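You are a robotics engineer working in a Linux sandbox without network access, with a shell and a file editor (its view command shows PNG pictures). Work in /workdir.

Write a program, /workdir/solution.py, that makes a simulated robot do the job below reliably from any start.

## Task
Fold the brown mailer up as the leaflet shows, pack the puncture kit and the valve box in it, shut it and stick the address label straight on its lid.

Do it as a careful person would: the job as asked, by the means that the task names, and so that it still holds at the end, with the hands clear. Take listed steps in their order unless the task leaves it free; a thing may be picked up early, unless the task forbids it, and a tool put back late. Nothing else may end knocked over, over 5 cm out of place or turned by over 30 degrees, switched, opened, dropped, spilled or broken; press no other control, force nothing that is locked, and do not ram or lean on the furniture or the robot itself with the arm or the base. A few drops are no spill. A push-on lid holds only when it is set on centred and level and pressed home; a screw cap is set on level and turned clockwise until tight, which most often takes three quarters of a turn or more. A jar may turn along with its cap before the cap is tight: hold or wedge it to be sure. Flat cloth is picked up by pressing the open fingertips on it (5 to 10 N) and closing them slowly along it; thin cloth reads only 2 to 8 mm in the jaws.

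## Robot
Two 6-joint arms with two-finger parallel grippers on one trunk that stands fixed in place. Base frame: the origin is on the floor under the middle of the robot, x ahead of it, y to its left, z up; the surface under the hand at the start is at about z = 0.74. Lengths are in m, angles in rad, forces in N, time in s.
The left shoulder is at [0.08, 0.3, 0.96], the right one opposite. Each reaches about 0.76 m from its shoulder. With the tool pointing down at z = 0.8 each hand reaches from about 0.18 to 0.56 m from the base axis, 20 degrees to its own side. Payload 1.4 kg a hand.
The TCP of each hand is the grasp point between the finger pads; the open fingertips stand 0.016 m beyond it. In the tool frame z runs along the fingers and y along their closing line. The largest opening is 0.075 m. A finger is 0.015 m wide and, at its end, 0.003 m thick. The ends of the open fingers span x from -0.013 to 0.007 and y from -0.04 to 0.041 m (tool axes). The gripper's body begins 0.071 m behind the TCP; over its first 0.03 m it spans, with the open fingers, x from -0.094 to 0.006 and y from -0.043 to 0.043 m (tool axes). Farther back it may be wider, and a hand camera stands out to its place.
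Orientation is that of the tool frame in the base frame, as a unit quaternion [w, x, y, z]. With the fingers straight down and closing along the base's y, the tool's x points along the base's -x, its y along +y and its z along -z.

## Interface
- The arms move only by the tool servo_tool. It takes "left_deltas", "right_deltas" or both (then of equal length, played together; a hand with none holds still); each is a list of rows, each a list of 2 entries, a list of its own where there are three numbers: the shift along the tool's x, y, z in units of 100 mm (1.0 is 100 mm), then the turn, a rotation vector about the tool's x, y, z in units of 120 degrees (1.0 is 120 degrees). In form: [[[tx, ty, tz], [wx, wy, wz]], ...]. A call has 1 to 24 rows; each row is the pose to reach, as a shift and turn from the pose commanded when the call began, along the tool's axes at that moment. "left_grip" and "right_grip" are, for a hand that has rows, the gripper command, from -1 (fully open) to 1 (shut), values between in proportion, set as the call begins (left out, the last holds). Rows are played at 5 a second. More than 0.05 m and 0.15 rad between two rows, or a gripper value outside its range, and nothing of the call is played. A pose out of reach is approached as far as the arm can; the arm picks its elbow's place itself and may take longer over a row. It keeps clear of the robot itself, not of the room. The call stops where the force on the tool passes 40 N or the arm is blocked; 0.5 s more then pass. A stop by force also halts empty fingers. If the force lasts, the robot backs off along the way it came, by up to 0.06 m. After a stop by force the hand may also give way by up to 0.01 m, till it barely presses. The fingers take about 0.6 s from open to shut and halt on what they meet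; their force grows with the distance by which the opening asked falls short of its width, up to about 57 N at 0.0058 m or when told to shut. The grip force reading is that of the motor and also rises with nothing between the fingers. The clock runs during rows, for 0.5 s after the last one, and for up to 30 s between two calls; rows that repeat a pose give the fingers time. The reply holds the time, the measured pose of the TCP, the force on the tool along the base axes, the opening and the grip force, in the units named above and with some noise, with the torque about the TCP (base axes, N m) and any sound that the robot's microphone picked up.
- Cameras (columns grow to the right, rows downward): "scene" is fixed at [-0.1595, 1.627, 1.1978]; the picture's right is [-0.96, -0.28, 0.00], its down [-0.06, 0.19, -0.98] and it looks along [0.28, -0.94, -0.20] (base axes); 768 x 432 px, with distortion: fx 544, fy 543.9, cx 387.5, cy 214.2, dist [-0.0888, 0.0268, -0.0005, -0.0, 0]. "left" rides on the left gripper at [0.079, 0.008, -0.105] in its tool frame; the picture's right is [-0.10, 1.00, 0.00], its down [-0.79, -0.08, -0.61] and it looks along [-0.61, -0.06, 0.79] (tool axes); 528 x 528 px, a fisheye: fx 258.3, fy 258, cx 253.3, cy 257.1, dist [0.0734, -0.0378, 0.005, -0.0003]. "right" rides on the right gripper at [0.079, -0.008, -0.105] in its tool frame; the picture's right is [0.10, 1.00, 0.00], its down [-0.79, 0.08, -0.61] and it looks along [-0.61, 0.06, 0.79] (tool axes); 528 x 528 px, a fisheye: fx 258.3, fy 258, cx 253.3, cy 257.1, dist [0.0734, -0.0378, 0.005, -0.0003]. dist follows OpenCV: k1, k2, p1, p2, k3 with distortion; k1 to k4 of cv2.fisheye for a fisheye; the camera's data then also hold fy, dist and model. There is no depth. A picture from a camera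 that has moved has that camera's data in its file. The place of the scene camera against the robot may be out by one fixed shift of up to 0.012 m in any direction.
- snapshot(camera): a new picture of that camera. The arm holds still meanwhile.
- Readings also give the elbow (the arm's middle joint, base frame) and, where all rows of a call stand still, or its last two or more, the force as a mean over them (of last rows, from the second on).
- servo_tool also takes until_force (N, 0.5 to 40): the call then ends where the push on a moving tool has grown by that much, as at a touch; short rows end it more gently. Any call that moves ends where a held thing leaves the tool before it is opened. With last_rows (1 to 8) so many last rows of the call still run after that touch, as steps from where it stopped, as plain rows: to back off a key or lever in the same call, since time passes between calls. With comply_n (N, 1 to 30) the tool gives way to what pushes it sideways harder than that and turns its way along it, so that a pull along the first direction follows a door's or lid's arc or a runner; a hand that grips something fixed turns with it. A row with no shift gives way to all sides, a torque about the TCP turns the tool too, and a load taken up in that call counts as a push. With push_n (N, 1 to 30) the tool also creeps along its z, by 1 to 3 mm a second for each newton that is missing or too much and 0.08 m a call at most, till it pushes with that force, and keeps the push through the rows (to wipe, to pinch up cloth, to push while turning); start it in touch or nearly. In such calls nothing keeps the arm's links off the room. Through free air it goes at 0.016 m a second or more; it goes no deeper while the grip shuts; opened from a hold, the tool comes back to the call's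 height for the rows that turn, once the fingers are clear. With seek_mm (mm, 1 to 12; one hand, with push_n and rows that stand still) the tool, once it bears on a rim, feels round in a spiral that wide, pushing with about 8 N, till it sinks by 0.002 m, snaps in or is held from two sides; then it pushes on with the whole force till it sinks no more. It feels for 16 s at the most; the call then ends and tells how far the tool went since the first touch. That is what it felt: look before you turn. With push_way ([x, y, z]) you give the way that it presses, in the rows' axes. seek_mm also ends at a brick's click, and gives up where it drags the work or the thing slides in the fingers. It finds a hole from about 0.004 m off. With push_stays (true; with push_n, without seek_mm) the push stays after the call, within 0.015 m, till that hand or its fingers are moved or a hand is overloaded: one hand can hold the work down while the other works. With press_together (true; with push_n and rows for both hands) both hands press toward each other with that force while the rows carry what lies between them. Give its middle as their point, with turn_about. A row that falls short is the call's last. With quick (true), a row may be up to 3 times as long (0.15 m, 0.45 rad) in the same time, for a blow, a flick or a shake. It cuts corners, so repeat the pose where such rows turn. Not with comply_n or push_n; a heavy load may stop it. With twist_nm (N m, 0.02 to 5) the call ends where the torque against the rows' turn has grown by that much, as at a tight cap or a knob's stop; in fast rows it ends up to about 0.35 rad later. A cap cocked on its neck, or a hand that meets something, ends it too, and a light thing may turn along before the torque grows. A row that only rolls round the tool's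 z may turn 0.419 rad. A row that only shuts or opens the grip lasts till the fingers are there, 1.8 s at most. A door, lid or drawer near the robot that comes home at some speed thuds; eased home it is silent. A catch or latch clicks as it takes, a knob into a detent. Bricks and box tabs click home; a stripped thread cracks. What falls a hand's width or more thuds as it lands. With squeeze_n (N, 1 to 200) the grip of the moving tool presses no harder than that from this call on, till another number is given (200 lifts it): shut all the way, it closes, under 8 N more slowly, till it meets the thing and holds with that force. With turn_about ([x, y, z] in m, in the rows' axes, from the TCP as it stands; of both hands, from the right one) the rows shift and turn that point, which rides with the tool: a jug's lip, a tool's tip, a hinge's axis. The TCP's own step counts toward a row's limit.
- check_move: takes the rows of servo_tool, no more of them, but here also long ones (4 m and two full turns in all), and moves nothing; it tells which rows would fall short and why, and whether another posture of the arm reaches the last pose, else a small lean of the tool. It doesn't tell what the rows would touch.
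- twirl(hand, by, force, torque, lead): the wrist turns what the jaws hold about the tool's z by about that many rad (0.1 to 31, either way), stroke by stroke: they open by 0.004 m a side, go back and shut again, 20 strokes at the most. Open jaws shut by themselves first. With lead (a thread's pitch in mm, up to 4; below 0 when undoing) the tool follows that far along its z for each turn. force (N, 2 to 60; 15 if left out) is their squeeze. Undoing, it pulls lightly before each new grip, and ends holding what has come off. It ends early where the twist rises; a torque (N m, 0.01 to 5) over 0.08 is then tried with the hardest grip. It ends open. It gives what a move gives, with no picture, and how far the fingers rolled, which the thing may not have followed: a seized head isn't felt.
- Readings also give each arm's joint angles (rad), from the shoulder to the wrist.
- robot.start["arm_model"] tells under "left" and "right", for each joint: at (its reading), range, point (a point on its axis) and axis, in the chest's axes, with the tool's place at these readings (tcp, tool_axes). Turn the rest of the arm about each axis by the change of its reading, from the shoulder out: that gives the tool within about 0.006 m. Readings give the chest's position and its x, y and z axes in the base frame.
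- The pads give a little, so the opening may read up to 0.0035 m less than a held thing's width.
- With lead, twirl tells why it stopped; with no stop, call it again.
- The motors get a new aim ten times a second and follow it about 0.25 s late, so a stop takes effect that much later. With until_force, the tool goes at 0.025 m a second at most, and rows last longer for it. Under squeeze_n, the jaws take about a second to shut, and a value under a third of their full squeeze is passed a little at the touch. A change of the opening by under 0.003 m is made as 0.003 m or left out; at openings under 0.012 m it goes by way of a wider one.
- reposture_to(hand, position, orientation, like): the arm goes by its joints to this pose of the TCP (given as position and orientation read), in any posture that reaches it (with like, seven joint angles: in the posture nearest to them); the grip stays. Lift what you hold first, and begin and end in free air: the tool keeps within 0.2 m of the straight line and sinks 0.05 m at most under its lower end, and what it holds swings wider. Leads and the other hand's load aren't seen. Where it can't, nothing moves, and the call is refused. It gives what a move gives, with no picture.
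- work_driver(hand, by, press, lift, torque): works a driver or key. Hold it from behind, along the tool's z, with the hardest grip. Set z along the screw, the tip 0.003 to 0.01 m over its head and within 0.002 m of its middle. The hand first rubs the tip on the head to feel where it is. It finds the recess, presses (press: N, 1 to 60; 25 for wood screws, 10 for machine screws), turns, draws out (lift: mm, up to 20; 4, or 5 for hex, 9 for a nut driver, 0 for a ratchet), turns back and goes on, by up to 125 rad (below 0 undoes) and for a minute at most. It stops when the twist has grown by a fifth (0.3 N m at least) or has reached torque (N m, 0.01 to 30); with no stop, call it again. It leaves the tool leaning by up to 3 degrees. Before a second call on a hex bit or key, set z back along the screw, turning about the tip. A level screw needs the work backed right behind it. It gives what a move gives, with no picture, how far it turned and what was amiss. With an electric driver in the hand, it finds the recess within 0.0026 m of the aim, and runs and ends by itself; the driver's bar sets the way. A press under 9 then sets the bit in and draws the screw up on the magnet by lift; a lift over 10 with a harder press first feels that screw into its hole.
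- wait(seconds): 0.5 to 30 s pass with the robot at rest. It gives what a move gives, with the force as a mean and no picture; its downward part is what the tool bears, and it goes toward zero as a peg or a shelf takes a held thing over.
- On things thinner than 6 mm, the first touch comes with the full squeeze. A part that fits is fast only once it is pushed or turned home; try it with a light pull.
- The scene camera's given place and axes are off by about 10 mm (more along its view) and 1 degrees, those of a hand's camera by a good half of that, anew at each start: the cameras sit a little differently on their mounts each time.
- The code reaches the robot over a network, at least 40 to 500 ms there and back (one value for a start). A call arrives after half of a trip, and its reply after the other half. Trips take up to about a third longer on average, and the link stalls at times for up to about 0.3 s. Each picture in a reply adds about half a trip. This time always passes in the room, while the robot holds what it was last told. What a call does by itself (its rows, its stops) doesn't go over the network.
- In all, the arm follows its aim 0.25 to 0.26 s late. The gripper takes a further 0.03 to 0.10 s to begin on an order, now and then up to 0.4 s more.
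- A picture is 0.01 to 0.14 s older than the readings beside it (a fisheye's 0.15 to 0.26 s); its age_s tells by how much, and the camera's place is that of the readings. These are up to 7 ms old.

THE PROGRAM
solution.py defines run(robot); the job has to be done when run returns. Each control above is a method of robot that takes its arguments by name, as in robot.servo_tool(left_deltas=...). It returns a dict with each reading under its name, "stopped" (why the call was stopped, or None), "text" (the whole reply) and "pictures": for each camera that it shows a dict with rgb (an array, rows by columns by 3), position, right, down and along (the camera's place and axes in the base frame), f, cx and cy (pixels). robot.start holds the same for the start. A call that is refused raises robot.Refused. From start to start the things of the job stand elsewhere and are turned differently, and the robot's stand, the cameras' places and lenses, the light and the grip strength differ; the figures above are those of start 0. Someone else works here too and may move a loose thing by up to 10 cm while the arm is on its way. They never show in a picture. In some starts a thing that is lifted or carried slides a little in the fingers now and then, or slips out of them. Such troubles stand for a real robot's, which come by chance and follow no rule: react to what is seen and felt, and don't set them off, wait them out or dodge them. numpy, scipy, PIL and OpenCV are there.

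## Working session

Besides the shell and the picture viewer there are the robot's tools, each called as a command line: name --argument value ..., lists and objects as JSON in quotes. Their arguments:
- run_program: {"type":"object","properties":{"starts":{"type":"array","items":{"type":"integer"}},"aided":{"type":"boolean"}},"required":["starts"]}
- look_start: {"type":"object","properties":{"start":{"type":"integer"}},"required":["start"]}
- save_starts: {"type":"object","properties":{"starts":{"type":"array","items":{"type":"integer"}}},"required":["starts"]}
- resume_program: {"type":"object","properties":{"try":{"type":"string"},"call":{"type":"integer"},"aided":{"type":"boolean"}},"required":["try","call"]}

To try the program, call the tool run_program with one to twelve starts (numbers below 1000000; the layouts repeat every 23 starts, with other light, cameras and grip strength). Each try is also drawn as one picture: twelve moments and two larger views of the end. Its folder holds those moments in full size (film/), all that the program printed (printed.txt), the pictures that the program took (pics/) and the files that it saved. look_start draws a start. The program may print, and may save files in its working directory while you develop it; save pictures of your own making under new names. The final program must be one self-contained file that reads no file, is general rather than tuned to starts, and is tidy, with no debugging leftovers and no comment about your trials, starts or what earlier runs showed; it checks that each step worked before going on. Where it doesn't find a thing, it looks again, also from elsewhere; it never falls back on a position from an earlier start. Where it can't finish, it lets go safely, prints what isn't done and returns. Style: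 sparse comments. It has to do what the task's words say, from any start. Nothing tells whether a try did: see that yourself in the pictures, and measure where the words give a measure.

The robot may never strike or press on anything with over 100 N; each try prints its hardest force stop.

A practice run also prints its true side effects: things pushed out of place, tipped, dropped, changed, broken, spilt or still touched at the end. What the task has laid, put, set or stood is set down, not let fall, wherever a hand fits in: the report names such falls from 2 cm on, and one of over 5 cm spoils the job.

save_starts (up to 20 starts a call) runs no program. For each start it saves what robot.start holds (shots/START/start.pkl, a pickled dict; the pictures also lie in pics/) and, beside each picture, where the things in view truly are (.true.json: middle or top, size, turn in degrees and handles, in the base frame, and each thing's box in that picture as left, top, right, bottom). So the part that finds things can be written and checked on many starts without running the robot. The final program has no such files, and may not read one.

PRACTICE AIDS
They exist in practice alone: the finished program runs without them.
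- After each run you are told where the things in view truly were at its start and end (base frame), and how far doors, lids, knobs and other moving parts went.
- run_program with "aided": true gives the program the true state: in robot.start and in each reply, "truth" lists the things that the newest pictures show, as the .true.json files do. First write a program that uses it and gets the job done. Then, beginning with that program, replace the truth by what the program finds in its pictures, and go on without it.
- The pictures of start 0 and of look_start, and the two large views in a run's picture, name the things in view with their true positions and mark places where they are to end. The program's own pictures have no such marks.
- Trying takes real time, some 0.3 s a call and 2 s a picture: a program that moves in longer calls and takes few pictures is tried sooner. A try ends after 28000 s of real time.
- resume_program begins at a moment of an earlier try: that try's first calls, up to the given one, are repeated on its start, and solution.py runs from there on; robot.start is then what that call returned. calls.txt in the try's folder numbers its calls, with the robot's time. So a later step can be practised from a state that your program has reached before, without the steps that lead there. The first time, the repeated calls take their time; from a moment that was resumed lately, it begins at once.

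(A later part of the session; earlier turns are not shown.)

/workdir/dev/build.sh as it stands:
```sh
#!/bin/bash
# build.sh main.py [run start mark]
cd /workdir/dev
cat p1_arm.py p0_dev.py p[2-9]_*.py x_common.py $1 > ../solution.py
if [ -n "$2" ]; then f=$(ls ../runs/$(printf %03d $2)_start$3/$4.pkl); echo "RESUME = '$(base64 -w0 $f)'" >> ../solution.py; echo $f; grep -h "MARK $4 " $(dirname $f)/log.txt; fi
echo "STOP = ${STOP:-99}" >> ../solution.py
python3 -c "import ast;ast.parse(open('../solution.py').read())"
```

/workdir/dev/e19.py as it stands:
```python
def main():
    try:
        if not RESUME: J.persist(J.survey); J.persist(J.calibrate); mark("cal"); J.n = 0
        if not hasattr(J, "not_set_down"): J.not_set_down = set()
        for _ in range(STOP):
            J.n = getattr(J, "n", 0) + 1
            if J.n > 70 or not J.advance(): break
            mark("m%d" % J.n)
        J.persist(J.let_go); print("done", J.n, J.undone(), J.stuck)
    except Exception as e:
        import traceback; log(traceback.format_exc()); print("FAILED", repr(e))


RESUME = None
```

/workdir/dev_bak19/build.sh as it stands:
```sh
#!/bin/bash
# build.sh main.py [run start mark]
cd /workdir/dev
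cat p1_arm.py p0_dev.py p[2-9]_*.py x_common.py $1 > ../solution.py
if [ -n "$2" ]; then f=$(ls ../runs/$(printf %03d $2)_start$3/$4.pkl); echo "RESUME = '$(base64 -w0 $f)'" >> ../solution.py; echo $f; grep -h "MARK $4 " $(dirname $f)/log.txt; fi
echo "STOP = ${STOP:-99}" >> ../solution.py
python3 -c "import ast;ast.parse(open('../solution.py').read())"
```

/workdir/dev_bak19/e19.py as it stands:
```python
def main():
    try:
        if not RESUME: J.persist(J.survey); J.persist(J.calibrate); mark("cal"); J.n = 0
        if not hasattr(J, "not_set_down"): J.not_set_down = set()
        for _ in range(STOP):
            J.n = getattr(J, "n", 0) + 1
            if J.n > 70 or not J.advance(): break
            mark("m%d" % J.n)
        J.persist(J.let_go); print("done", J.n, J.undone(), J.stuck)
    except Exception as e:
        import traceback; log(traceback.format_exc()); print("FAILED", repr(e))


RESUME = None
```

```bash
cd /workdir && cat dev/p7_job.py
```

```text
# ---------------------------------------------------------------- the job

# Hand poses (x, y, z, heading, pitch) from which the table is seen, as for the left hand.
TOURS = (((0.27, 0.34, 0.97, 0, 0), (0.33, 0.33, 1.03, 0, 15), (0.42, 0.2, 1.04, -20, 35), (0.36, 0.05, 1.0, -35, 20)),
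         ((0.28, 0.46, 0.94, 30, 0), (0.43, 0.42, 0.96, 10, 15), (0.45, 0.12, 0.96, -30, 25), (0.3, 0.14, 0.95, -40, 0)))


class Hands:
    """Moves and looks in the mailer's frame."""

    def __init__(self, robot):
        self.body = Body(robot)
        self.eyes = Eyes(self.body)
        self.room = Room(self.body, self.eyes)

    @property
    def state(self):
        return self.eyes.x[:STATE].copy()

    def look(self, arm, reaches=(12, 8, 5, 3, 3)):
        """Refine the belief by a picture, which is to show the mailer where it is believed."""
        view, before = self.room.set_off(self.eyes.view(arm)), self.state
        share = self.eyes.fit([view], reaches)
        report(self, share, [view])  # DEV
        if share < MATCH:
            belief = self.eyes.x.copy(), self.eyes.P.copy()
            self.eyes.search([view], before)
            share = self.eyes.fit([view], reaches[-3:])
            report(self, share, [view])  # DEV
            if share < MATCH + 0.15 or view.expected.sum() < 40:
                self.eyes.adopt(*belief)
            elif travel(before[:3], self.state[:3]) > 0.02:
                raise Moved("mailer")
        return view

    def follow(self, arm, keys, speed, grip=None, **options):
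        path = [(*placed(key, self.state), key.push @ rz(-self.state[2])) for key in keys]
        self.body.play({arm: path}, speed, {arm: 1 - 2 * keys[0].gap / WIDE if grip is None else grip}, **options)

    def bear(self, arm, keys, speed=0.05, most=20):
        """Follow the keys against a resistance, pushing harder or softer than they say as it turns out to need."""
        extra = 0
        for key in keys:
            force = np.clip(norm(key.push[0]) + extra, 0.01, most)
            self.follow(arm, [key._replace(push=key.push * force / norm(key.push[0]))], speed)
            extra = force + np.clip(0.8 * arm.shortfall(unit(arm.push[0])), -3, 3) - norm(key.push[0])
            log("    bear %.1f" % force)  # DEV

    def squeeze(self, arm, force, gap=0):
        """Shut the jaws; on something thin they may halt short of the force, and are then told more."""
        for limit in (force, 1.5 * force, 200):
            self.body.play({arm: [(*arm.aim, arm.push)]}, grips={arm: 1 - 2 * gap * MM / WIDE}, rest=8, squeeze_n=limit)
            if gap or arm.squeeze > 0.6 * force or limit > force and arm.gap > 6 * MM:
                break

    def unclasp(self, arm, gap):
        arm.cargo = None
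        self.body.play({arm: [(*arm.aim, arm.push)]}, grips={arm: 1 - 2 * gap * MM / WIDE}, rest=3, squeeze_n=200)

    def dwell(self, seconds):
        self.body.take(self.body.robot.wait(seconds=seconds))

    def approach(self, arm, key):
        """Bring the hand to a key in free air, and set it right by a look from there."""
        self.room.go(arm, *placed(key, self.state), key.gap)
        self.body.settle(arm)
        view = self.look(arm)
        self.follow(arm, [key], 0.03)
        self.body.settle(arm)
        return view

    def bring(self, arm, key, speed):
        """Take what the hand carries to a key over the mailer, even if that is moved meanwhile."""
        for _ in range(3):
            self.room.go(arm, *placed(key, self.state), speed=speed)
            self.body.settle(arm)
            with suppress(Moved):
                return self.look(arm)
        raise Moved("mailer")

    def park(self, arm):
        if norm(arm.aim[0] - self.room.home(arm)[0]) > 0.02:
            self.room.go(arm, *self.room.home(arm))
        if arm.adrift:
            self.body.resync(arm)

    def leave(self, arm, by=20 * MM * UP):
        """Take the push off and draw the hand back, as far as there is room."""
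        tip, R = arm.aim
        tips = tip + np.linspace(1, 0, 6)[:, None] * by
        q = inverse(arm.side, tips, R)
        room = np.minimum(leeway(q), (SHELF.distance(balls(arm.side, q, arm.gap)) - SHELF_MARGIN - RADII).min(-1))
        self.body.play({arm: [(tip, R), (tips[np.argmax(room >= min(room[-1], 0))], R)]}, 0.05)
        self.eyes.moved(2 * MM, 1)

    def tour(self, looks):
        views = []
        for arm in self.body.arms:
            self.park(self.room.other(arm))
            for x, y, z, heading, pitch in looks:
                pose = vec(x, y * arm.side, z), tool(heading * arm.side, pitch)
                if self.room.clearance(arm, inverse(arm.side, *pose), WIDE) > 0.03:
                    self.room.go(arm, *pose, WIDE, 0.2)
                    views.append(self.eyes.view(arm))
        return views

    def seek(self, name, find, views=()):
        """Find a thing in the views, or else in new ones."""
        found = find(views) if views else None
        for looks in TOURS[bool(views):]:
            if found is None:
                found = find(self.tour(looks))
        if found is None:
            raise GiveUp(f"the {name} is nowhere to be seen")
        return found

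    def lookout(self, arm, known):
        """The hand's pose from which a picture would add most to what is known, and what would then be known."""
        shape, view = self.eyes.shape, copy(self.eyes.lens[arm])
        middles = np.array([contour.mean(0) for contour in shape.contours])
        doubt = np.diag(self.eyes.P)[2:STATE - 1] + 1e-4
        target = (middles.mean(0) + doubt @ middles / doubt.sum()) / 2
        R = np.vstack([TILTS] * 3)
        tips = target - np.repeat((0.24, 0.3, 0.36), len(TILTS))[:, None] * R[..., 2] - R @ arm.mount[0]
        q = inverse(arm.side, tips, R)
        some = np.flatnonzero(leeway(q) > 0.1)
        options = [(-np.inf, self.room.home(arm), known)]
        for k in self.room.chance.permutation(some[self.room.clearance(arm, q[some], arm.gap) > 0.05])[:60]:
            view.p, view.R = tips[k] + R[k] @ arm.mount[0], R[k] @ arm.mount[1]
            then = known + self.eyes.telling(self.room.set_off(view, hide=False))
            worth = np.linalg.slogdet(np.eye(STATE) + self.eyes.P[:STATE, :STATE] @ then)[1]
            options.append((worth - 0.4 * np.abs(q[k] - arm.q).max(), (tips[k], R[k]), then))
        return max(options, key=lambda option: option[0])[1:]

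    def inspect(self, before):
        """Look the mailer over with both hands' cameras, from more places if need be; before is its state at the last time."""
        views, known = [], 0
        for attempt in range(3):
            for arm in sorted(self.body.arms, key=lambda arm: -norm(arm.aim[0] - self.room.home(arm)[0])):
                self.park(self.room.other(arm))
                pose, known = self.lookout(arm, known)
                self.room.go(arm, *pose, speed=0.18)
                views.append(self.room.set_off(self.eyes.view(arm)))
            share = self.eyes.recognise(views, before, wide=attempt > 0)
            sync(self, before, share)  # DEV
            if share > 0.7 - 0.07 * attempt:
                self.eyes.former = None
                return views
        raise GiveUp("the mailer doesn't look as it should")


class Job(Hands):
    def __init__(self, robot):
        super().__init__(robot)
        self.label, self.stuck, self.packed, self.not_set_down = None, None, {}, set()
        self.tries, self.done, self.angles, self.places = Counter(), set(), {}, {}
        self.goal, self.shifts, self.snags = (None, None), 0, 0

    def find_mailer(self, views):
        for pose in blank_poses(views):
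            self.eyes.moved(0.02, 5, pose)
            share = self.eyes.fit(views, (30, 22, 16, 10, 6, 4, 3))
            report(self, share)  # DEV
            if share > MATCH:
                return pose

    def survey(self):
        views = self.tour(TOURS[0])
        self.seek("mailer", self.find_mailer, views)
        self.room.table, leaflet = find_table(views, self.eyes.shape)
        if leaflet:
            self.room.blocks["leaflet"] = leaflet
        self.locate("label", views)
        for name in BOXES:
            self.locate(name, views)

    def spot_label(self, views):
        """The label on its feeder; once it has been taken up, it may be on the lid instead."""
        if self.tries["label label"]:
            self.stuck = label_on_lid(views, self.state)
        return find_label(views, self.room.table) if self.stuck is None else self.label

    def locate(self, name, views=()):
        if name == "label":
            self.label = label = self.seek(name, self.spot_label, views)
            self.room.blocks["feeder"] = Block(*label.centre[:2] + 0.016 * rz(label.yaw)[:2, 1], label.yaw, (0.125, 0.148, 0.08))
        else:
            self.room.blocks[name] = self.seek(name, partial(find_box, name=name, table=self.room.table), views)

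    def calibrate(self):
        """Look at the flat blank from close by, with the hands turned this way and that."""
        for arm in self.body.arms[::-1]:
            self.park(self.room.other(arm))
            side, middle = vec(1, arm.side, 1), self.eyes.shape.at("base", 0, 40)
            for offset, turn in (((0.05, 0.08, 0.1), (-70, 15, 0)), ((0, 0.05, 0.09), (20, 20, -20)), ((0, 0.02, 0.05), (-40, 20, 0))):
                R = tool(*turn * vec(arm.side, 1, arm.side))
                tips = np.linspace(middle + side * offset, side * (0.4, 0.2, TABLE + offset[2]), 20)
                q = inverse(arm.side, tips, np.array([R] * 20))
                fine = (leeway(q) > 0.1) & (self.room.clearance(arm, q, 0.0) > 0.02)
                if fine.any():
                    self.room.go(arm, tips[fine.argmax()], R, 0.0)
                    self.look(arm, (20, 14, 8, 5, 3, 3))

    def put_aside(self, name, floor, way):
        """Set a box down where it is farthest out of the way, and easy to take up later."""
        block, others = self.room.blocks[name], self.room.without(name).blocks.values()
        spots = []
        for x, y in product(np.arange(0.28, 0.58, 0.025), np.arange(0.3, 0.54, 0.025)):
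            spot = Block(x, y, np.arctan2(y - 0.3, x), 2 * block.half)
            outline = spot.outline()
            ease = min(floor.distance(way, outline).min() - 0.02, self.room.on_table(outline).min() - 0.01,
                       *[other.distance(outline).min() - 0.02 for other in others])
            cost = 0.03 * max(0.48 - y, 0) + 0.06 * max(abs(x - 0.42) - 0.06, 0) + 0.5 * max(0.015 - ease, 0)
            if ease > 0:
                spots.append(Move.spot(self.state, *spot.pose, cost))
        spots.sort(key=lambda spot: spot[2])
        for grips in (Move.PLAIN, Move.AWKWARD) if spots else ():
            plan = Move(self.state, name, block, spots[:16], Move.LIFT, grips).best(self.room, self.state)
            log("PLAN aside", name, len(spots), "%.1f" % (plan.score * 1e3), plan.way and plan.way[1:])  # DEV
            if plan.score > (6 if grips is Move.PLAIN else -3) * MM:
                plan.step.perform(self, *plan[2:])
                return True
        return False

    def shift(self, way):
        """Take the mailer as far along the way as one grip allows."""
        kind = Carry if self.eyes.angle("front") > 60 > self.eyes.angle("lid") else Slide
        options = []
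        for share in (1, 0.7, 0.5, 0.35, 0.2):
            options.append(kind(self.room, self.state, way[:max(int(share * len(way)), 2)]))
            if options[-1].score > 0.014:
                break
        best = max(options, key=lambda option: option.score + 0.01 * travel(way[0], option.poses[-1]))
        log("PLAN", kind.__name__, "%.1f" % (best.score * 1e3), way[0] * (1e3, 1e3, deg(1)), best.poses[-1] * (1e3, 1e3, deg(1)), len(best.poses), len(way))  # DEV
        if best.score > 0:
            best.do(self)
        return best.score > 0

    def make_room(self, steps):
        """Shift the mailer, or a box that is in its way, if that gives the steps room that they lack."""
        step, (title, goal) = steps[0], self.goal
        self.shifts += 1
        if self.shifts > 8 or lack_of_room(steps, self.room, self.state, 5 * MM) <= (4 if title == step.title else 2) * MM:
            return False
        floor = Floor(self.room.without(*BOXES), self.state)
        if title != step.title or travel(floor.start, goal) < 0.008:
            goal = floor.place_for(steps)
        self.goal = step.title, goal
        way = floor.way_to(goal) if travel(floor.start, goal) > 0.008 else floor.start[None]
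        gaps = {name: floor.distance(way, self.room.blocks[name].outline()).min() for name in BOXES if name not in self.packed}
        lack, without_boxes = (lack_of_room(steps, room, way[-1]) for room in (self.room, floor.room))
        reach = 0.07 if lack > max(without_boxes, 0) + 3 * MM else 0.02 if len(way) > 1 else 0
        in_the_way = [name for name in sorted(gaps, key=gaps.get) if gaps[name] < reach]
        if not in_the_way and isinstance(step, Pack) and lack > 4 * MM:
            in_the_way, self.goal = list(gaps), (None, None)
        if in_the_way:
            return any(self.put_aside(name, floor, way) for name in in_the_way)
        return len(way) > 1 and self.shift(way)

    def perform(self, step):
        plan, self.goal, self.shifts = step.best(self.room, self.state), (None, None), 0
        title, step = step.title, plan.step
        self.tries[title] += 1
        self.places[title] = self.state[:3]
        log("PLAN", type(step).__name__, step.name, "%.1f" % (plan.score * 1e3), plan.arm and plan.arm.name, describe(plan))  # DEV
        if self.tries[title] > 6:
            raise GiveUp(f"the step '{title}' doesn't come off")
        if plan.score < -5 * MM:
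            raise Snag(f"no room for the step '{title}'")
        clicks = self.body.clicks
        try:
            step.perform(self, *plan[2:])
        except Snag:
            for name in step.after:
                self.eyes.loosen(name, 30)
            raise
        finally:
            if self.body.clicks > clicks and isinstance(step, (Roll, Seat)):
                self.eyes.fix("front", "back", *[name + step.name[-2:] for name in ("outer", "top", "inner", "front_ear", "back_ear")])
        self.done.add(title)
        self.angles[title] = step.angle

    def overbend(self, title, angle, rest, most):
        """How far to bend a crease so that it springs back to rest: further, if the last time left it a little short."""
        short = rest - self.eyes.angle(title.split()[1])
        return min(self.angles.get(title, angle) + (title in self.done and 0 < short < 25) * min(short / 0.6, 12), most)

    def rolled(self, end):
        outer, top, inner = (self.eyes.angle(name + end) for name in ("outer", "top", "inner"))
        return outer > 78 and outer + top + inner > 250

    def fold_walls(self):
        state, angle, bend = self.state, self.eyes.angle, self.overbend
        if angle("back") < 24 or angle("front") < 7:
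            prised = bent(state, front=max(10, angle("front")))
            tilted = bent(prised, back=max(35, angle("back")))
            return ([Prise(state, bend("prise front", 28, 11, 45))] * int(angle("front") < 7)
                    + [Tilt(prised, bend("tilt back", 82, 34, 90))] * int(angle("back") < 24)
                    + [Front(tilted, 140), Back(bent(tilted, front=82), 155)])
        if angle("front") < 60 and max(angle("front_ear_l"), angle("front_ear_r")) < 30:
            return [Front(state, bend("front front", 140, 80, 155))]
        if angle("back") < 88 - 3 * self.tries["back back"] and max(angle("back_ear_l"), angle("back_ear_r")) < 30:
            return [Back(state, bend("back back", 155, 90, 164))]
        for name in ("front_ear_l", "front_ear_r", "back_ear_l", "back_ear_r"):
            if angle(name) < 75:
                return [Ear(state, name, bend("ear " + name, 150, 88, 160))]

    def roll_sides(self):
        state, lid, back = self.state, self.eyes.angle("lid"), self.eyes.angle("back")
        for end, other in (("_r", "_l"), ("_l", "_r")):
            if not self.rolled(end):
                # The side has to pass in front of the lid's wing, and over the back wall's ear.
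                if self.eyes.angle("wing" + end) > 12 + 4 * self.tries["unbend wing" + end]:
                    return [Unbend(state, "wing" + end)]
                if lid > 3 + 2 * (self.tries["pinch tuck"] - self.tries["roll inner" + end]):
                    return [Pinch([state], "tuck", [(x, 256) for x in (-20, 0, 20)], wall="lid", angle=-12)]
                allowed = 2 * self.tries["pinch back_ear_r"]
                if not 84 - allowed < back < 93.5 - lid + allowed and not self.rolled(other):
                    return [Either(*[Pinch([state], "back_ear" + e, [(s * 110, 82), (s * 118, 82)], wall="back", angle=92 - max(lid, 0) if back < 88 else 85)
                                     for s, e in ((1, "_r"), (-1, "_l"))])]
                return [Roll(state, end)]
            if "seat top" + end not in self.done:
                return [Seat(state, end)]
            if "top" + end not in self.eyes.fixed and self.tries["roll inner" + end] < 4:
                return [Roll(state, end)]

    def pack_boxes(self):
        for name in [name for name in BOXES if name not in self.packed]:
            block = self.room.blocks[name]
            x, y, _ = rz(-self.state[2]) @ (block.centre - self.eyes.shape.t[0]) / MM
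            free = np.clip(next((taken - np.sign(taken) * 58 for taken in self.packed.values()), 29), -36, 36)
            if abs(x) > 55 or abs(y) > 40:
                return [Pack(self.state, name, block, free)]
            if name in self.not_set_down and self.tries["repack " + name] < 3:
                step = Repack(self.state, name, block, free)
                if step.best(self.room, self.state).score > 0:
                    return [step]
            self.packed[name] = x
            del self.room.blocks[name]

    def shut_lid(self):
        state, angle = self.state, self.eyes.angle
        if angle("lid") < 30:
            for name in ("wing_r", "wing_l"):
                if angle(name) < 91 - 2 * self.tries["wing " + name]:
                    return [Wing(state, name, self.overbend("wing " + name, 158, 95, 164))]
            if angle("tuck") < 35:
                return [Crease(state, 92)]
        if angle("lid") < 72:
            return [Shut(state), Label(bent(state, lid=90, tuck=90), self.label)]
        if "dab lid" not in self.done or angle("lid") < 84 - 3 * self.tries["dab lid"]:
            return [Dab(state, "lid", [(0, -45)], 10, 70)]

    def stick_label(self):
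        if self.stuck is None:
            return [Label(self.state, self.label)]
        if "dab label" not in self.done:
            x, y, yaw = self.stuck
            return [Dab(self.state, "label", [np.clip((x, y) + along * polar(deg(yaw) + 90), -50, 50) for along in (48, 29, 10, -10, -29, -48)], 8, 44)]

    def next_steps(self):
        """The leaflet's next step by how the mailer lies now, followed by others that are to have room in the same place."""
        if self.eyes.angle("rock") > 8:
            return [Flatten(self.state)]
        sides_up = self.rolled("_r") or self.rolled("_l")
        return (not sides_up and self.fold_walls()) or self.roll_sides() or self.pack_boxes() or self.shut_lid() or self.stick_label()

    def take_stock(self, before):
        """See how the mailer and the boxes lie."""
        for name in NAMES[1:]:
            hidden = name in ("tuck", "wing_r", "wing_l") and self.eyes.angle("lid") > 80
            self.eyes.loosen(name, 0.5 if hidden else 6 if self.eyes.angle(name) > 5 else 2)
        views = self.inspect(before)
        for name in BOXES:
            if name not in self.packed:
                seen = find_box(views, name, self.room.table)
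                if name not in self.room.blocks or seen and norm(seen.centre - self.room.blocks[name].centre) > 0.008:
                    self.locate(name, views)
        if self.tries["label label"] and self.stuck is None:
            self.stuck = label_on_lid(views, self.state)

    def let_go(self):
        """Put back what the hands carry, open them where they are, and draw them back."""
        for arm in sorted(self.body.arms, key=lambda arm: arm not in self.body.busy):
            if arm.cargo is not None:
                self.dwell(1.5)
            if arm.cargo is not None and arm.gap > 0.035:
                tip, R = arm.taken
                self.room.go(arm, tip + 0.02 * UP, R)
                self.body.play({arm: [(tip, R, wrench(-2 * UP))]}, 0.03)
                self.unclasp(arm, 75)
            if norm(arm.aim[0] - self.room.home(arm)[0]) > 0.02:
                gap, holding = arm.gap / MM, MM < arm.gap < 0.02 or arm.cargo is not None
                self.unclasp(arm, gap + 20 * holding)
                if holding or self.room.clearance(arm, inverse(arm.side, *arm.aim), arm.gap) < 0.01:
                    self.leave(arm, -(0.065 if gap > 1 else 0.035) * arm.aim[1][:, 2])
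            self.park(arm)

    def recover(self, snag):
        print("trying again:", type(snag).__name__.lower(), snag)
        log("SNAG", type(snag).__name__, snag)  # DEV
        self.snags += not isinstance(snag, Moved)
        self.let_go()
        if isinstance(snag, Missing):
            self.room.blocks.pop(str(snag), None)
            self.locate(str(snag))

    def persist(self, action, snag=None):
        for _ in range(5):
            try:
                if snag:
                    self.recover(snag)
                return action()
            except Snag as another:
                snag = another
        raise GiveUp(f"the arms can't get on ({snag})")

    def advance(self):
        """Take one step on; False when none is left."""
        before, steps, snag = self.state, self.next_steps(), None
        if not steps:
            return False
        tries = self.tries[steps[0].title]
        self.room.whim = min(0.15 * (self.snags + tries), 0.9)
        self.room.shunned = self.places[steps[0].title] if tries in (3, 5) else None
        steps[0].need += 2 * MM * min(self.snags, 4)
        try:
            if not self.make_room(steps):
                self.perform(steps[0])
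            self.snags = 0
        except Snag as trouble:
            snag = trouble
        self.persist(partial(self.take_stock, before), snag)
        return True

    def undone(self):
        parts = {"the mailer isn't folded": self.rolled("_r") and self.rolled("_l"),
                 **{f"the {name} isn't packed": name in self.packed for name in BOXES},
                 "the lid isn't shut": "dab lid" in self.done and self.eyes.angle("lid") >= 72,
                 "the label isn't stuck on straight": "dab label" in self.done and abs(self.stuck[2]) < rad(5)}
        return [part for part, done in parts.items() if not done]
```

```bash
cd /workdir && sed -n '/^LABEL/,$p' dev/p6_survey.py | sed -n 1,200p | grep -n "" | sed -n 1,10p; grep -n "def find_label" -B 30 -A 75 dev/p6_survey.py; grep -n "def view" -A 45 dev/p2_eyes.py; cat dev/off.py dev/vw.py; ls runs | tail -30
```

```text
1:LABEL, FEEDER = (0.076, 0.114, 0), 0.075
2:
3:
4:def mosaic(views, images, z):
5:    """What the views' images show at the level z, cell by cell; masked where none does."""
6:    layers = []
7:    for view, image in zip(views, images):
8:        pixels = view.project(MAP + z * UP)
9:        layers.append(np.ma.array(view.sample(image, pixels), mask=~view.inside(pixels)))
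10:    return np.ma.median(np.ma.stack(layers), 0)
56-    return distinct(search(mosaic(views, votes, TABLE).filled(0), OUTLINES, wider, np.arange(-180, 180, 5)), 4)
57-
58-
59-def box_colour(view, name):
60-    return np.clip(BOXES[name][1] * view.red, 0, 0.35)
61-
62-
63-def find_box(views, name, table):
64-    """The box from the view that shows it best; glare may leave no more of its colour than an outline."""
65-    size, best = BOXES[name][0], (0, None)
66-    for view in views:
67-        colour = box_colour(view, name)
68-        pixels = np.argwhere(colour > 0.12)[:, ::-1]
69-        points = view.on_level(pixels, TABLE + size[2] / 2)
70-        keep = view.inside(pixels) & (table.distance(points) < 0.02)
71-        pixels, points, mask = pixels[keep], points[keep], np.zeros(colour.shape, np.uint8)
72-        mask[pixels[:, 1], pixels[:, 0]] = 1
73-        parts = cv2.connectedComponents(cv2.dilate(mask, np.ones((5, 5))))[1][pixels[:, 1], pixels[:, 0]]
74-        for part in np.flatnonzero(np.bincount(parts) > 40):
75-            centre, sides, angle = cv2.minAreaRect(np.float32(points[parts == part, :2]))
76-            if 0.7 * size[0] < max(sides) < 1.7 * size[0] and 0.6 * size[1] < min(sides) < 2 * size[1]:
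77-                block = Block(*centre, rad(angle + 90 * (sides[1] > sides[0])), size)
78-                share = block.trace(view, colour, 0.05, (10, 6, 4, 3))
79-                merit = (share - 0.57) / norm(block.centre - view.p) ** 2
80-                if merit > best[0]:
81-                    best = merit, block
82-    log("  box", name, best[0])  # DEV
83-    return best[1]
84-
85-
86:def find_label(views, table):
87-    """The label on its dark feeder: of the bright patches under each view, the one whose outline two views bear out best."""
88-    best = 0.75, None
89-    for view in views:
90-        glow = mosaic([view], [view.glow - np.median(view.glow)], TABLE + FEEDER)
91-        near = ~glow.mask & (table.distance(MAP + TABLE * UP) < 0.03) & (norm(MAP[..., :2] - view.p[:2]) < 0.4)
92-        hits = search(glow.filled(0), [rectangle(*LABEL[:2])], [rectangle(0.116, 0.114, 0.026)], np.arange(-165, -14, 5), near)
93-        for pose in distinct(hits, 3):
94-            label = Block(*pose, LABEL, TABLE + FEEDER)
95-            if Label.match(label, view, MM) > 0.6:
96-                fits = [copy(label) for _ in views]
97-                merit, *pose = np.mean(sorted((Label.match(fit, other, MM), *fit.pose) for fit, other in zip(fits, views))[-2:], 0)
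98-                log("  label", 0, merit, vec(*pose))  # DEV
99-                if merit > best[0]:
100-                    best = merit, Block(*pose, LABEL, TABLE + FEEDER)
101-    return best[1]
102-
103-
104-def label_on_lid(views, state):
105-    """The label's place (mm) and turn in the mailer's frame, if the views show it on the lid."""
106-    found = []
107-    for view in views:
108-        label = Block(*state[:2] + Label.ACROSS * MM * polar(deg(state[2])), state[2], LABEL, TABLE + TOP * MM)
109-        share = label.trace(view, np.log((view.rgb[..., 2] + 30) / (view.rgb[..., 0] + 30)), 0.08)
110-        log("  on lid", share, rz(-state[2])[:2, :2] @ (label.centre[:2] - state[:2]) / MM, deg(label.yaw - state[2]))  # DEV
111-        if share > 0.62:
112-            found.append(np.r_[rz(-state[2])[:2, :2] @ (label.centre[:2] - state[:2]) / MM, label.yaw - state[2]])
113-    return np.mean(found, 0) if found else None
114-
115-
116-def biggest(cells):
117-    _, parts, stats, _ = cv2.connectedComponentsWithStats(np.uint8(cells), connectivity=4)
118-    return (parts == 1 + stats[1:, cv2.CC_STAT_AREA].argmax()) if len(stats) > 1 else parts > 0
119-
120-
121-def find_table(views, shape):
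122-    """The table, and the leaflet that stands on it."""
123-    apart_from = card_distance(shape, MAP + TABLE * UP)
124-    colour = [np.maximum(view.card / 4, np.abs(view.red) - 0.05) for view in views]
125-    grey = (mosaic(views, colour, TABLE).filled(1) < 0.04) & (MAP[..., 0] > 0.15)
126-    top = biggest(cv2.morphologyEx(np.uint8(grey), cv2.MORPH_OPEN, np.ones((9, 9))) | (apart_from < 0.012))
127-    points = MAP[top & grey]
128-
129-    def bounds(yaw, points, share):
130-        return np.percentile((points @ rz(yaw))[:, :2], (share, 100 - share), 0)
131-
132-    def block(yaw, low, high, height, floor):
133-        return Block(*rz(yaw)[:2, :2] @ (low + high) / 2, yaw, (*high - low, height), floor)
134-
135-    yaw = min(rad(np.arange(-30, 31)), key=lambda yaw: np.diff(bounds(yaw, points, 0.5), axis=0).prod())
136-    table = block(yaw, *bounds(yaw, points, 0.5), 0, TABLE)
137-    hidden = biggest(cv2.morphologyEx(np.uint8(~top & (table.distance(MAP + TABLE * UP) < MM)), cv2.MORPH_OPEN, np.ones((17, 17))))
138-    if not hidden.any():
139-        return table, None
140-    points = MAP[hidden]
141-
142-    def foot_at(yaw):
143-        depth = points @ rz(yaw)[:, 0]
144-        return points[depth < depth.min() + 0.025]
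145-
146-    yaw = max(rad(np.arange(-40, 41, 2)), key=lambda yaw: len(foot_at(yaw)))
147-    low, high = bounds(yaw, foot_at(yaw), 0)
148-    return table, block(yaw, low, high + (0.15, 0), 0.28, TABLE)
366:    def view(self, arm, cargo=False):
367-        """A new picture; what the hands carry is masked out unless that is to be seen."""
368-        picture = self.body.hear(self.body.robot.snapshot(camera=arm.name))["pictures"][arm.name]
369-        view = self.place(arm, View(picture, self.lens[arm].white))
370-        for holder in self.body.arms:
371-            if holder.cargo is not None and not cargo:
372-                view.paint(view.clear, holder.tip + 1.1 * holder.cargo @ holder.pose[1].T)
373-        record(self, view, picture)  # DEV
374-        return view
375-
376-    def place(self, arm, view):
377-        """Give a view its true pose, and mask what the arms hide."""
378-        R = view.R @ arm.mount[1].T
379-        view.arm, view.way, view.gap, view.load = arm, arm.way.copy(), arm.gap, arm.load
380-        view.q = inverse(arm.side, view.p - R @ arm.mount[0], R)
381-        view.p, view.R = self.camera(view, arm.cal, np.zeros(6))
382-        centres = np.vstack([balls(a.side, inverse(a.side, *a.pose), a.gap) for a in self.body.arms])
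383-        ahead = norm(centres - view.p) > 0.065
384-        view.blot(centres[ahead], np.tile(RADII, 2)[ahead] + 1.5 * MM)
385-        view.paint(view.clear, view.p + (PALM - arm.mount[0]) @ arm.mount[1] @ view.R.T)
386-        return view
387-
388-    def camera(self, view, cal, play):
389-        arm = view.arm
390-        tip, R = forward(arm.side, view.q + arm.slack(view.q, view.way, cal) - FLEX * view.load + play)
391-        return tip + R @ (arm.mount[0] + cal[18:21]), R @ rot(cal[21:24]) @ arm.mount[1]
392-
393-    def camera_motion(self, view):
394-        """How the camera shifts and turns with the calibration and with the joints' play."""
395-        points, axes = joint_axes(view.arm.side, view.q)
396-        joints = np.c_[np.cross(axes, view.p - points), axes].T
397-        R, none = view.R @ view.arm.mount[1].T, np.zeros((3, 3))
398-        sag = gravity_torque(view.arm.side, view.q)
399-        return np.hstack([joints, -joints * sag, -joints * view.way, np.vstack([R, none]), np.vstack([none, R])]), joints
400-
401-    def loosen(self, name, sd):
402-        k = 2 + INDEX[name]
403-        if name not in self.fixed:
404-            self.P[k, k] = max(self.P[k, k], rad(sd) ** 2)
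405-
406-    def telling(self, view):
407-        """The information on the state that a picture from there would give."""
408-        shape = self.shape
409-        edges = shape.edges(view)
410-        J = apply(shape.motion(edges.points, edges.panel), view.slope(edges.points, edges.normal))
411-        J *= (np.where(edges.plain, 0.2, 0.08) / np.maximum(0.7 * norm(edges.along), 1))[:, None]
# offline helpers: load solution as module with a fake robot
import pickle,sys,os,json,glob,time,types
os.chdir('/workdir/tmp')
S=types.ModuleType('S'); sys.modules['S']=S
exec(compile(open('/workdir/solution.py').read(),'solution.py','exec'),S.__dict__)
np=S.np
S.log=print
def truth(n):
    T={}
    for f in glob.glob(f'/workdir/shots/{n}/**/*.true.json',recursive=True):
        d=json.load(open(f))
        for t in (d if isinstance(d,list) else d['things']): T[t['name']]=t
    return T
def job(n,true=True):
    r=types.SimpleNamespace(start=pickle.load(open(f'/workdir/shots/{n}/start.pkl','rb')))
    J=S.Job(r); T=truth(n)
    if true:
        t=T['address label']; T['label feeder']=dict(centre=np.array(t['centre'])+S.rz(np.radians(t['yaw']))@[0,0.026,0],yaw=t['yaw'])
        t=T['brown mailer']; J.eyes.moved(0.003,1,(t['centre'][0],t['centre'][1],np.radians(t['yaw'])))
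        for name,key,size in (("feeder","label feeder",(0.125,0.125,0.08)),("kit","puncture kit",(0.095,0.05,0.016)),("valves","valve box",(0.085,0.045,0.016))):
            if key in T: J.room.blocks[name]=S.Block(*T[key]['centre'][:2],np.radians(T[key]['yaw']),size)
    return J,T
def why(J,arm,keys,st):
    q=S.inverse(arm.side,*S.placed(keys,st)); c=S.balls(arm.side,q,keys.gap)
    out={'lee':round(float(S.leeway(q).min()),2)}
    for n,d in [('shelf',S.SHELF.distance(c)-0.012),('table',np.where(np.arange(c.shape[-2])>=S.FINGERS,c[...,2]-S.TABLE,1))]+[(n,b.distance(c)) for n,b in J.room.blocks.items()]:
        d=d-S.RADII; i=np.unravel_index(d.argmin(),d.shape); 
        if d.min()<0.03: out[n]=(round(d.min()*1e3),tuple(map(int,i)))
    return out
def ckpt(run,name):
    import io
    class U(pickle.Unpickler):
        def find_class(s,m,n): return getattr(S,n) if hasattr(S,n) and not m.startswith('numpy') else super().find_class(m,n)
    c,J,T,l=U(open(glob.glob(f'/workdir/runs/{run:03d}_*/{name}.pkl')[0],'rb')).load()
    S.J,S.B,S.E=J,J.body,J.eyes; S.TRUTH.update(T)
    return J
def load(f):
    class U(pickle.Unpickler):
        def find_class(s,m,n): return getattr(S,n) if hasattr(S,n) and not m.startswith('numpy') else super().find_class(m,n)
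    return U(open(f,'rb')).load()
def wake(v):
    v.rgb=v.rgb.astype(np.float32)
    if not hasattr(v,'clear'): v.clear=np.ones((528,528),np.uint8); v.blot(v.arms[0],v.arms[1]+0.0005)
    return v
def survey(n):
    views,J,T=load(glob.glob(f'/workdir/runs/*_start{n}/survey.pkl')[-1])
    S.J,S.B,S.E=J,J.body,J.eyes; S.TRUTH.clear(); S.TRUTH.update(T)
    return [wake(v) for v in views],J,T
# recorded views
exec(open('/workdir/dev/off.py').read())
cv2=S.cv2
_J={}
def jobfor(d):
    if d not in _J:
        n=int(d.split('start')[-1].split('_')[0]); pics={}
        J=job(n%23,False)[0]; C=load(sorted(glob.glob(d+'/cal.pkl')+glob.glob(d+'/m*.pkl'),key=os.path.getmtime)[0])[1]; J.room.table=C.room.table; J.room.blocks={k:b for k,b in C.room.blocks.items() if k in('feeder','leaflet')}; _J[d]=J
    return _J[d]
def rec(f):
    d=pickle.load(open(f,'rb')); J=jobfor(os.path.dirname(f)); arm=J.body.arms[d['side']<0]; w=d['view']; raw=cv2.imdecode(d['png'],1)
    v=S.View(dict(position=w['p'],right=w['R'][:,0],down=w['R'][:,1],along=w['R'][:,2],f=w['f'][0],fy=w['f'][1],cx=w['c'][0],cy=w['c'][1],dist=w['k'],rgb=raw),w.get('white',J.eyes.lens[arm].white))
    for k in ('q','way','gap','load'): setattr(v,k,w[k])
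    v.arm=arm; arm.mount=d['mount']; v.clear&=np.unpackbits(d['clear']).reshape(528,528)
    v.paint(v.clear, v.p + (S.PALM - arm.mount[0]) @ arm.mount[1] @ v.R.T); J.room.set_off(v)
    v.d=d; v.J=J; v.n=int(f[-8:-4]); v.why=d['why']; v.file=f
    return v
def views(run,start,why=None,first=0,last=9999):
    fs=[f for f in sorted(glob.glob(f'/workdir/runs/{run:03d}_start{start}/v_*.pkl')) if first<=int(f[-8:-4])<=last]
    return [rec(f) for f in fs if why is None or pickle.load(open(f,'rb'))['why'] in why]
def sync_near(v,after=True):
    fs=sorted(glob.glob(os.path.dirname(v.file)+'/s_*.pkl')); fs=[f for f in fs if (int(f[-8:-4])>=v.n)==after]
    return pickle.load(open(fs[0 if after else -1],'rb')) if fs else None
def draw(v,state=None,im=None,scale=1):
    im=np.clip(v.rgb[...,::-1],0,255).astype(np.uint8) if im is None else im
    im=cv2.resize(im,None,fx=scale,fy=scale,interpolation=cv2.INTER_CUBIC)
    if state is not None:
        e=S.Shape(state).edges(v)
        for p,b in zip(e.pixels,e.plain): cv2.circle(im,(int(round((p[0]+.5)*scale-.5)),int(round((p[1]+.5)*scale-.5))),1,(0,255,0) if b else (255,64,0),-1)
    im=np.ascontiguousarray(im[::-1,::-1]); cv2.putText(im,f'{v.n}{v.arm.name[0]} {v.why}',(3,16),0,0.55,(0,255,255),2); return im
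def votes(v):
    im=cv2.cvtColor(cv2.resize(np.uint8(127+120*v.votes),(528,528)),cv2.COLOR_GRAY2BGR); im[v.clear==0]=im[v.clear==0]//4+np.uint8(v.rgb[v.clear==0].clip(0,255)*[.7,.7,.7])[:,::-1]; im[v.clear==0,0]=120; return im
def sheet(ims,cols=4,W=390,name='a'):
    ims=[cv2.resize(i,(W,W*i.shape[0]//i.shape[1]),interpolation=cv2.INTER_AREA) for i in ims]
    while len(ims)%cols: ims.append(ims[0]*0)
    cv2.imwrite(f'/workdir/tmp/{name}.png',np.vstack([np.hstack(ims[i:i+cols]) for i in range(0,len(ims),cols)]))
092_start1014
092_start1015
092_start1018
092_start1021
092_start1032
092_start1033
093_start44
093_start66
093_start67
093_start68
093_start74
093_start79
093_start80
093_start82
093_start83
093_start86
093_start87
093_start89
094_start100
094_start101
094_start104
094_start107
094_start108
094_start117
094_start92
094_start93
094_start95
094_start96
094_start98
094_start99
```

```bash
cd /workdir/dev && STOP=1 ./build.sh e19.py 85 62 m24; cat p0_dev.py
```

```text
../runs/085_start62/m24.pkl
MARK m24 713


# DEV-ONLY helpers
import pickle, time, sys
FRESH = []
np.set_printoptions(precision=1, suppress=True, linewidth=220)
LOG = open("log.txt", "w")
REC = []
TRUTH = {}
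CALLS = [0]
def log(*a): print(*a, file=LOG, flush=True)
def trace(body, arms):
    r = body.reply
    sh = E.shape if "E" in globals() else None
    for arm in arms:
        p, R = arm.pose
        RM = rz(E.x[2])
        log(CALLS[0], arm.name[0], RM.T @ (p - [E.x[0], E.x[1], TABLE]) * 1e3, "e", RM.T @ (p - arm.aim[0]) * 1e3, "F", np.round(RM.T @ arm.force), "g %.1f/%.0f" % (arm.gap * 1e3, r[arm.name + "_grasp_force"]), ("w" + str(deg(RM.T @ rotvec(R @ arm.aim[1].T)))) if norm(rotvec(R @ arm.aim[1].T)) > 0.025 else "", angles(r) if arm is arms[-1] else "")
        REC.append((CALLS[0], arm.name, inverse(arm.side, *arm.command), arm.q.copy(), arm.way.copy(), arm.lead.copy(), arm.push.copy(), arm.force.copy()))
    extra = [l for l in r["text"].split("\n") if not l.startswith(("time_s", "left_", "right_", "chest", "left joints", "stops so far", "right joints", "head pan"))]
    if extra or r["stopped"]: log("   !!", r["stopped"], extra)
TNAME = {"front wall": "front", "back wall": "back", "lid": "lid", "tuck flap": "tuck"}
for s_, e_ in (("right", "_r"), ("left", "_l")):
    for a_, b_ in (("front ear", "front_ear"), ("back ear", "back_ear"), ("outer wall", "outer"), ("wall top", "top"), ("inner wall", "inner"), ("lid wing", "wing")): TNAME[s_ + " " + a_] = b_ + e_
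LASTT = {}
def angles(r):
    out = []
    for t in r.get("truth") or []:
        if t["name"][13:] in TNAME:
            k, v = TNAME[t["name"][13:]], round(t["now"])
            fine = k[:3] in ("top", "inn") and LASTT.get("top" + k[-2:], 0) > 60 and v > 60
            if fine: v = t["now"]
            if abs(LASTT.get(k, 0) - v) >= (0.25 if fine else 1): out.append(f"{k}={v}"); LASTT[k] = v
        elif t["name"] in ("brown mailer", "puncture kit", "valve box", "address label"):
            v = (round(t["centre"][0] * 1e3), round(t["centre"][1] * 1e3), round(t["centre"][2] * 1e3), round(t["yaw"]), t["tilt"])
            if LASTT.get(t["name"]) != v: out.append(f"{t['name'].split()[-1]}={v}"); LASTT[t["name"]] = v
    return " ".join(out)
class Spy:
    def __init__(s, robot):
        s.robot = robot; s.start = robot.start; s.Refused = robot.Refused; s.note(robot.start)
    def note(s, r):
        FRESH.clear()
        for t in r.get("truth") or []:
            k = TNAME.get(t["name"][13:], t["name"]) if t["name"].startswith("brown") else t["name"]; TRUTH[k] = t; FRESH.append(k)
    def __getattr__(s, name):
        def call(**kw):
            r = getattr(s.robot, name)(**kw); CALLS[0] += 1; s.note(r)
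            if name == "snapshot":
                log(CALLS[0], "snap", kw["camera"], angles(r))
            return r
        return call
def true_pose():
    t = TRUTH["brown mailer"]; return vec(t["centre"][0], t["centre"][1], rad(t["yaw"]))
```

```bash
cd /workdir && grep -n "cargo=True" -B 22 -A 22 dev/p5_steps.py | head -120; grep -n "    def fit" -A 62 dev/p2_eyes.py; grep -n "def tip" -B2 -A 8 dev/p1_arm.py; grep -n "def pose" -B2 -A 8 dev/p1_arm.py
```

```text
619-
620-    def frames(self, pose):
621-        """Wherever the mailer might be put, the box stays where it is."""
622-        return np.array([self.states[0][:3]] * 2 + [pose[:3]] * 2)
623-
624-    def best(self, room, pose, least=-1):
625-        return super().best(room.without(self.name), pose, least)
626-
627-    def sight(self, job, view, within=0.03):
628-        """Find the box in a view from close by; it is to be where it is believed."""
629-        block, believed = find_box([view], self.name, job.room.table), job.room.blocks[self.name]
630-        if block is None:
631-            raise Missing(self.name)
632-        block.yaw = believed.yaw + wrap(2 * (block.yaw - believed.yaw)) / 2
633-        job.room.blocks[self.name] = block
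634-        log("  sight", self.name, (block.pose - believed.pose) * (1e3, 1e3, deg(1)))  # DEV
635-        if travel(block.pose, believed.pose) > within:
636-            raise Moved(self.name)
637-        self.block, self.lying = block, self.spot(job.state, *block.pose)
638-
639-    def in_hand(self, job, arm, way, gripped):
640-        """The way, corrected for where along the jaws the box now sits; gripped is the view when they shut on it."""
641:        view, block = job.eyes.view(arm, cargo=True), copy(self.block)
642-        view.p, view.R = gripped.p, gripped.R
643-        share = block.trace(view, box_colour(view, self.name), 0.05, (20, 12, 8, 5, 3), 2 * MM)
644-        slid = (block.centre - self.block.centre) @ rz(self.block.yaw + rad(way.flip))[:, 0] / MM
645-        log("  in hand", share, slid)  # DEV
646-        self.check_grip(arm, way)
647-        return way._replace(along=way.along - slid * (share > 0.5))
648-
649-    def check_grip(self, arm, way):
650-        if not -7 < (arm.gap - 2 * self.block.half[1]) / MM < 7 + abs(way.skew) / 2:
651-            raise Missing(self.name)
652-
653-    def reach(self, job, arm, way):
654-        """Bring the open jaws down round the box, once it is seen to lie still and to leave them room."""
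655-        planned = self.block.pose
656-        self.sight(job, job.approach(arm, self.at_start(way, self.OVER)))
657-        self.sight(job, job.eyes.view(arm), 0.012)
658-        low = self.at_start(way, 10)
659-        clearance = job.room.without(self.name).clearance(arm, inverse(arm.side, *placed(low, job.state)), low.gap)
660-        if travel(planned, self.block.pose) > 0.008 and clearance < 0:
661-            raise Moved(self.name)
662-        for lift in (30, 15, 0):
663-            job.follow(arm, [self.at_start(way, lift)], 0.04)
468:    def fit(self, views, reaches=(12, 8, 5, 3, 3)):
469-        """Refine the belief so that the model's edges lie on those in the views, if enough of its outline then does."""
470-        n = len(self.x)
471-        prior = np.r_[self.x, np.zeros(6 * len(views))]
472-        info = np.diag(np.r_[np.zeros(n), np.tile(PLAY_SD ** -2, len(views))])
473-        info[:n, :n] = np.linalg.inv(self.P)
474-        x = prior.copy()
475-
476-        def place(i, view):
477-            view.p, view.R = self.camera(view, x[self.cal_slice(view.arm)], x[n + 6 * i:n + 6 * i + 6])
478-
479-        for reach in reaches:
480-            shape, found = Shape(x[:STATE]), []
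481-            for i, view in enumerate(views):
482-                place(i, view)
483-                found.append(self.matches(view, shape, reach))
484-            for _ in range(3):
485-                shape, H, g = Shape(x[:STATE]), info.copy(), info @ (x - prior)
486-                for i, (view, edges) in enumerate(zip(views, found)):
487-                    place(i, view)
488-                    points = apply(shape.R[edges.panel], edges.points) + shape.t[edges.panel]
489-                    error = ((view.project(points) - edges.pixels) * edges.normal).sum(1)
490-                    slope = view.slope(points, edges.normal)
491-                    by_camera = -np.c_[slope, np.cross(points - view.p, slope)]
492-                    by_cal, by_play = self.camera_motion(view)
493-                    J = np.zeros((len(points), len(x)))
494-                    J[:, :STATE] = apply(shape.motion(points, edges.panel), slope)
495-                    J[:, self.cal_slice(view.arm)] = by_camera @ by_cal
496-                    J[:, n + 6 * i:n + 6 * i + 6] = by_camera @ by_play
497-                    scale = np.hypot(reach / 5, np.where(edges.plain, 0.4, 1) * MM * norm(slope))
498-                    weight = np.where(edges.plain, 0.25, 0.1) / (scale ** 2 + error ** 2)
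499-                    H += J.T @ (J * weight[:, None])
500-                    g += J.T @ (weight * error)
501-                    view.matched = np.bincount(edges.panel, edges.plain & (np.abs(error) < 2.5 * scale), len(NAMES))
502-                x -= np.linalg.solve(H, g)
503-        share = (sum(view.matched.sum() for view in views) + 15) / (sum(view.expected.sum() for view in views) + 15)
504-        if share > MATCH:
505-            self.adopt(x[:n], np.linalg.inv(H)[:n, :n])
506-        else:
507-            x = prior
508-        for i, view in enumerate(views):
509-            place(i, view)
510-        return share
222-
223-    @property
224:    def tip(self):
225-        return self.pose[0]
226-
227-    def joints_for(self, tip, R):
228-        q = inverse(self.side, tip, R)
229-        if leeway(q) < -0.019:
230-            raise Snag(f"the {self.name} hand can't reach {np.round(tip, 3)}")
231-        return q - self.slack(q, 0)
232-
218-
219-    @property
220:    def pose(self):
221-        return forward(self.side, self.q + self.slack(self.q, self.way) - FLEX * self.load)
222-
223-    @property
224-    def tip(self):
225-        return self.pose[0]
226-
227-    def joints_for(self, tip, R):
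228-        q = inverse(self.side, tip, R)
```

resume_program --try "085_start62" --call 713 --aided true

```text
start 62: the program ran to its end; ended at 1969 s after 46 calls; force stops 0; side effects: none; picture: runs/095_start62/film.png
truly, at the start (base frame, m): brown mailer middle [0.462, -0.029, 0.741], turned -147.0 degrees; puncture kit middle [0.288, 0.214, 0.748], turned -99.0 degrees; brown mailer inside top [0.464, -0.032, 0.743], turned -147.0 degrees; valve box middle [0.39, 0.232, 0.748], turned 23.0 degrees; address label middle [0.511, -0.396, 0.815], turned -62.0 degrees; brown mailer right inner wall middle [0.318, -0.123, 0.741], turned to 0.0 degrees (shut 90.0, open 0.0); brown mailer right back ear middle [0.421, -0.161, 0.741], turned to 0.0 degrees (shut 90.0, open 0.0); brown mailer right wall top middle [0.344, -0.107, 0.741], turned to 0.0 degrees (shut 90.0, open 0.0); brown mailer right outer wall middle [0.369, -0.09, 0.741], turned to 0.0 degrees (shut 90.0, open 0.0); brown mailer right lid wing middle [0.483, -0.228, 0.741], turned to 0.0 degrees (shut 90.0, open 0.0); brown mailer front wall middle [0.414, 0.045, 0.741], turned to 0.0 degrees (shut 90.0, open 0.0); brown mailer right front ear middle [0.324, -0.014, 0.741], turned to -0.0 degrees (shut 90.0, open 0.0); brown mailer back wall middle [0.511, -0.103, 0.741], turned to -0.0 degrees (shut 90.0, open 0.0); brown mailer lid middle [0.559, -0.176, 0.741], turned to -0.0 degrees (shut 90.0, open 0.0); brown mailer left front ear middle [0.504, 0.103, 0.741], turned to -0.0 degrees (shut 90.0, open 0.0); label feeder middle [0.534, -0.384, 0.777], turned -62.0 degrees
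truly, at the end (base frame, m): brown mailer middle [0.404, -0.142, 0.741], turned -37.0 degrees; brown mailer inside top [0.407, -0.139, 0.743], turned -37.0 degrees; address label middle [0.423, -0.149, 0.797], turned -38.0 degrees; brown mailer front wall middle [0.367, -0.191, 0.769], turned to 89.4 degrees (shut 90.0, open 0.0); brown mailer tuck flap middle [0.369, -0.189, 0.768], turned to 88.4 degrees (shut 90.0, open 0.0); brown mailer lid middle [0.405, -0.142, 0.794], turned to 91.2 degrees (shut 90.0, open 0.0); brown mailer right wall top middle [0.469, -0.19, 0.797], turned to 83.3 degrees (shut 90.0, open 0.0); brown mailer left wall top middle [0.34, -0.094, 0.797], turned to 85.1 degrees (shut 90.0, open 0.0); brown mailer right lid wing middle [0.461, -0.185, 0.774], turned to 93.7 degrees (shut 90.0, open 0.0); brown mailer right inner wall middle [0.465, -0.188, 0.77], turned to 95.9 degrees (shut 90.0, open 0.0); brown mailer right outer wall middle [0.471, -0.192, 0.769], turned to 89.5 degrees (shut 90.0, open 0.0); brown mailer left lid wing middle [0.349, -0.101, 0.774], turned to 99.2 degrees (shut 90.0, open 0.0); brown mailer left inner wall middle [0.343, -0.096, 0.77], turned to 94.1 degrees (shut 90.0, open 0.0); brown mailer left outer wall middle [0.337, -0.092, 0.769], turned to 89.5 degrees (shut 90.0, open 0.0); label feeder middle [0.534, -0.384, 0.777], turned -62.0 degrees; brown mailer left back ear middle [0.36, -0.067, 0.767], turned to 89.5 degrees (shut 90.0, open 0.0)
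truly, parts that move: brown mailer right inner wall turns from 90 (shut) to 0 (open) degrees: 0 at the start, 0 to 109.9 on the way, 95.9 at the end; brown mailer right back ear turns from 90 (shut) to 0 (open) degrees: 0 at the start, -43.4 to 150.2 on the way, 89.5 at the end; brown mailer right wall top turns from 90 (shut) to 0 (open) degrees: 0 at the start, 0 to 98.6 on the way, 83.3 at the end; brown mailer right outer wall turns from 90 (shut) to 0 (open) degrees: 0 at the start, 0 to 90.5 on the way, 89.5 at the end; brown mailer right lid wing turns from 90 (shut) to 0 (open) degrees: 0 at the start, 0 to 157.7 on the way, 93.7 at the end; brown mailer front wall turns from 90 (shut) to 0 (open) degrees: 0 at the start, 0 to 137 on the way, 89.4 at the end; brown mailer right front ear turns from 90 (shut) to 0 (open) degrees: -0 at the start, -4.9 to 154.4 on the way, 89.5 at the end; brown mailer back wall turns from 90 (shut) to 0 (open) degrees: -0 at the start, -0 to 151.9 on the way, 91 at the end
done 25 ["the label isn't stuck on straight"] [18.8  6.1 -0. ]
```

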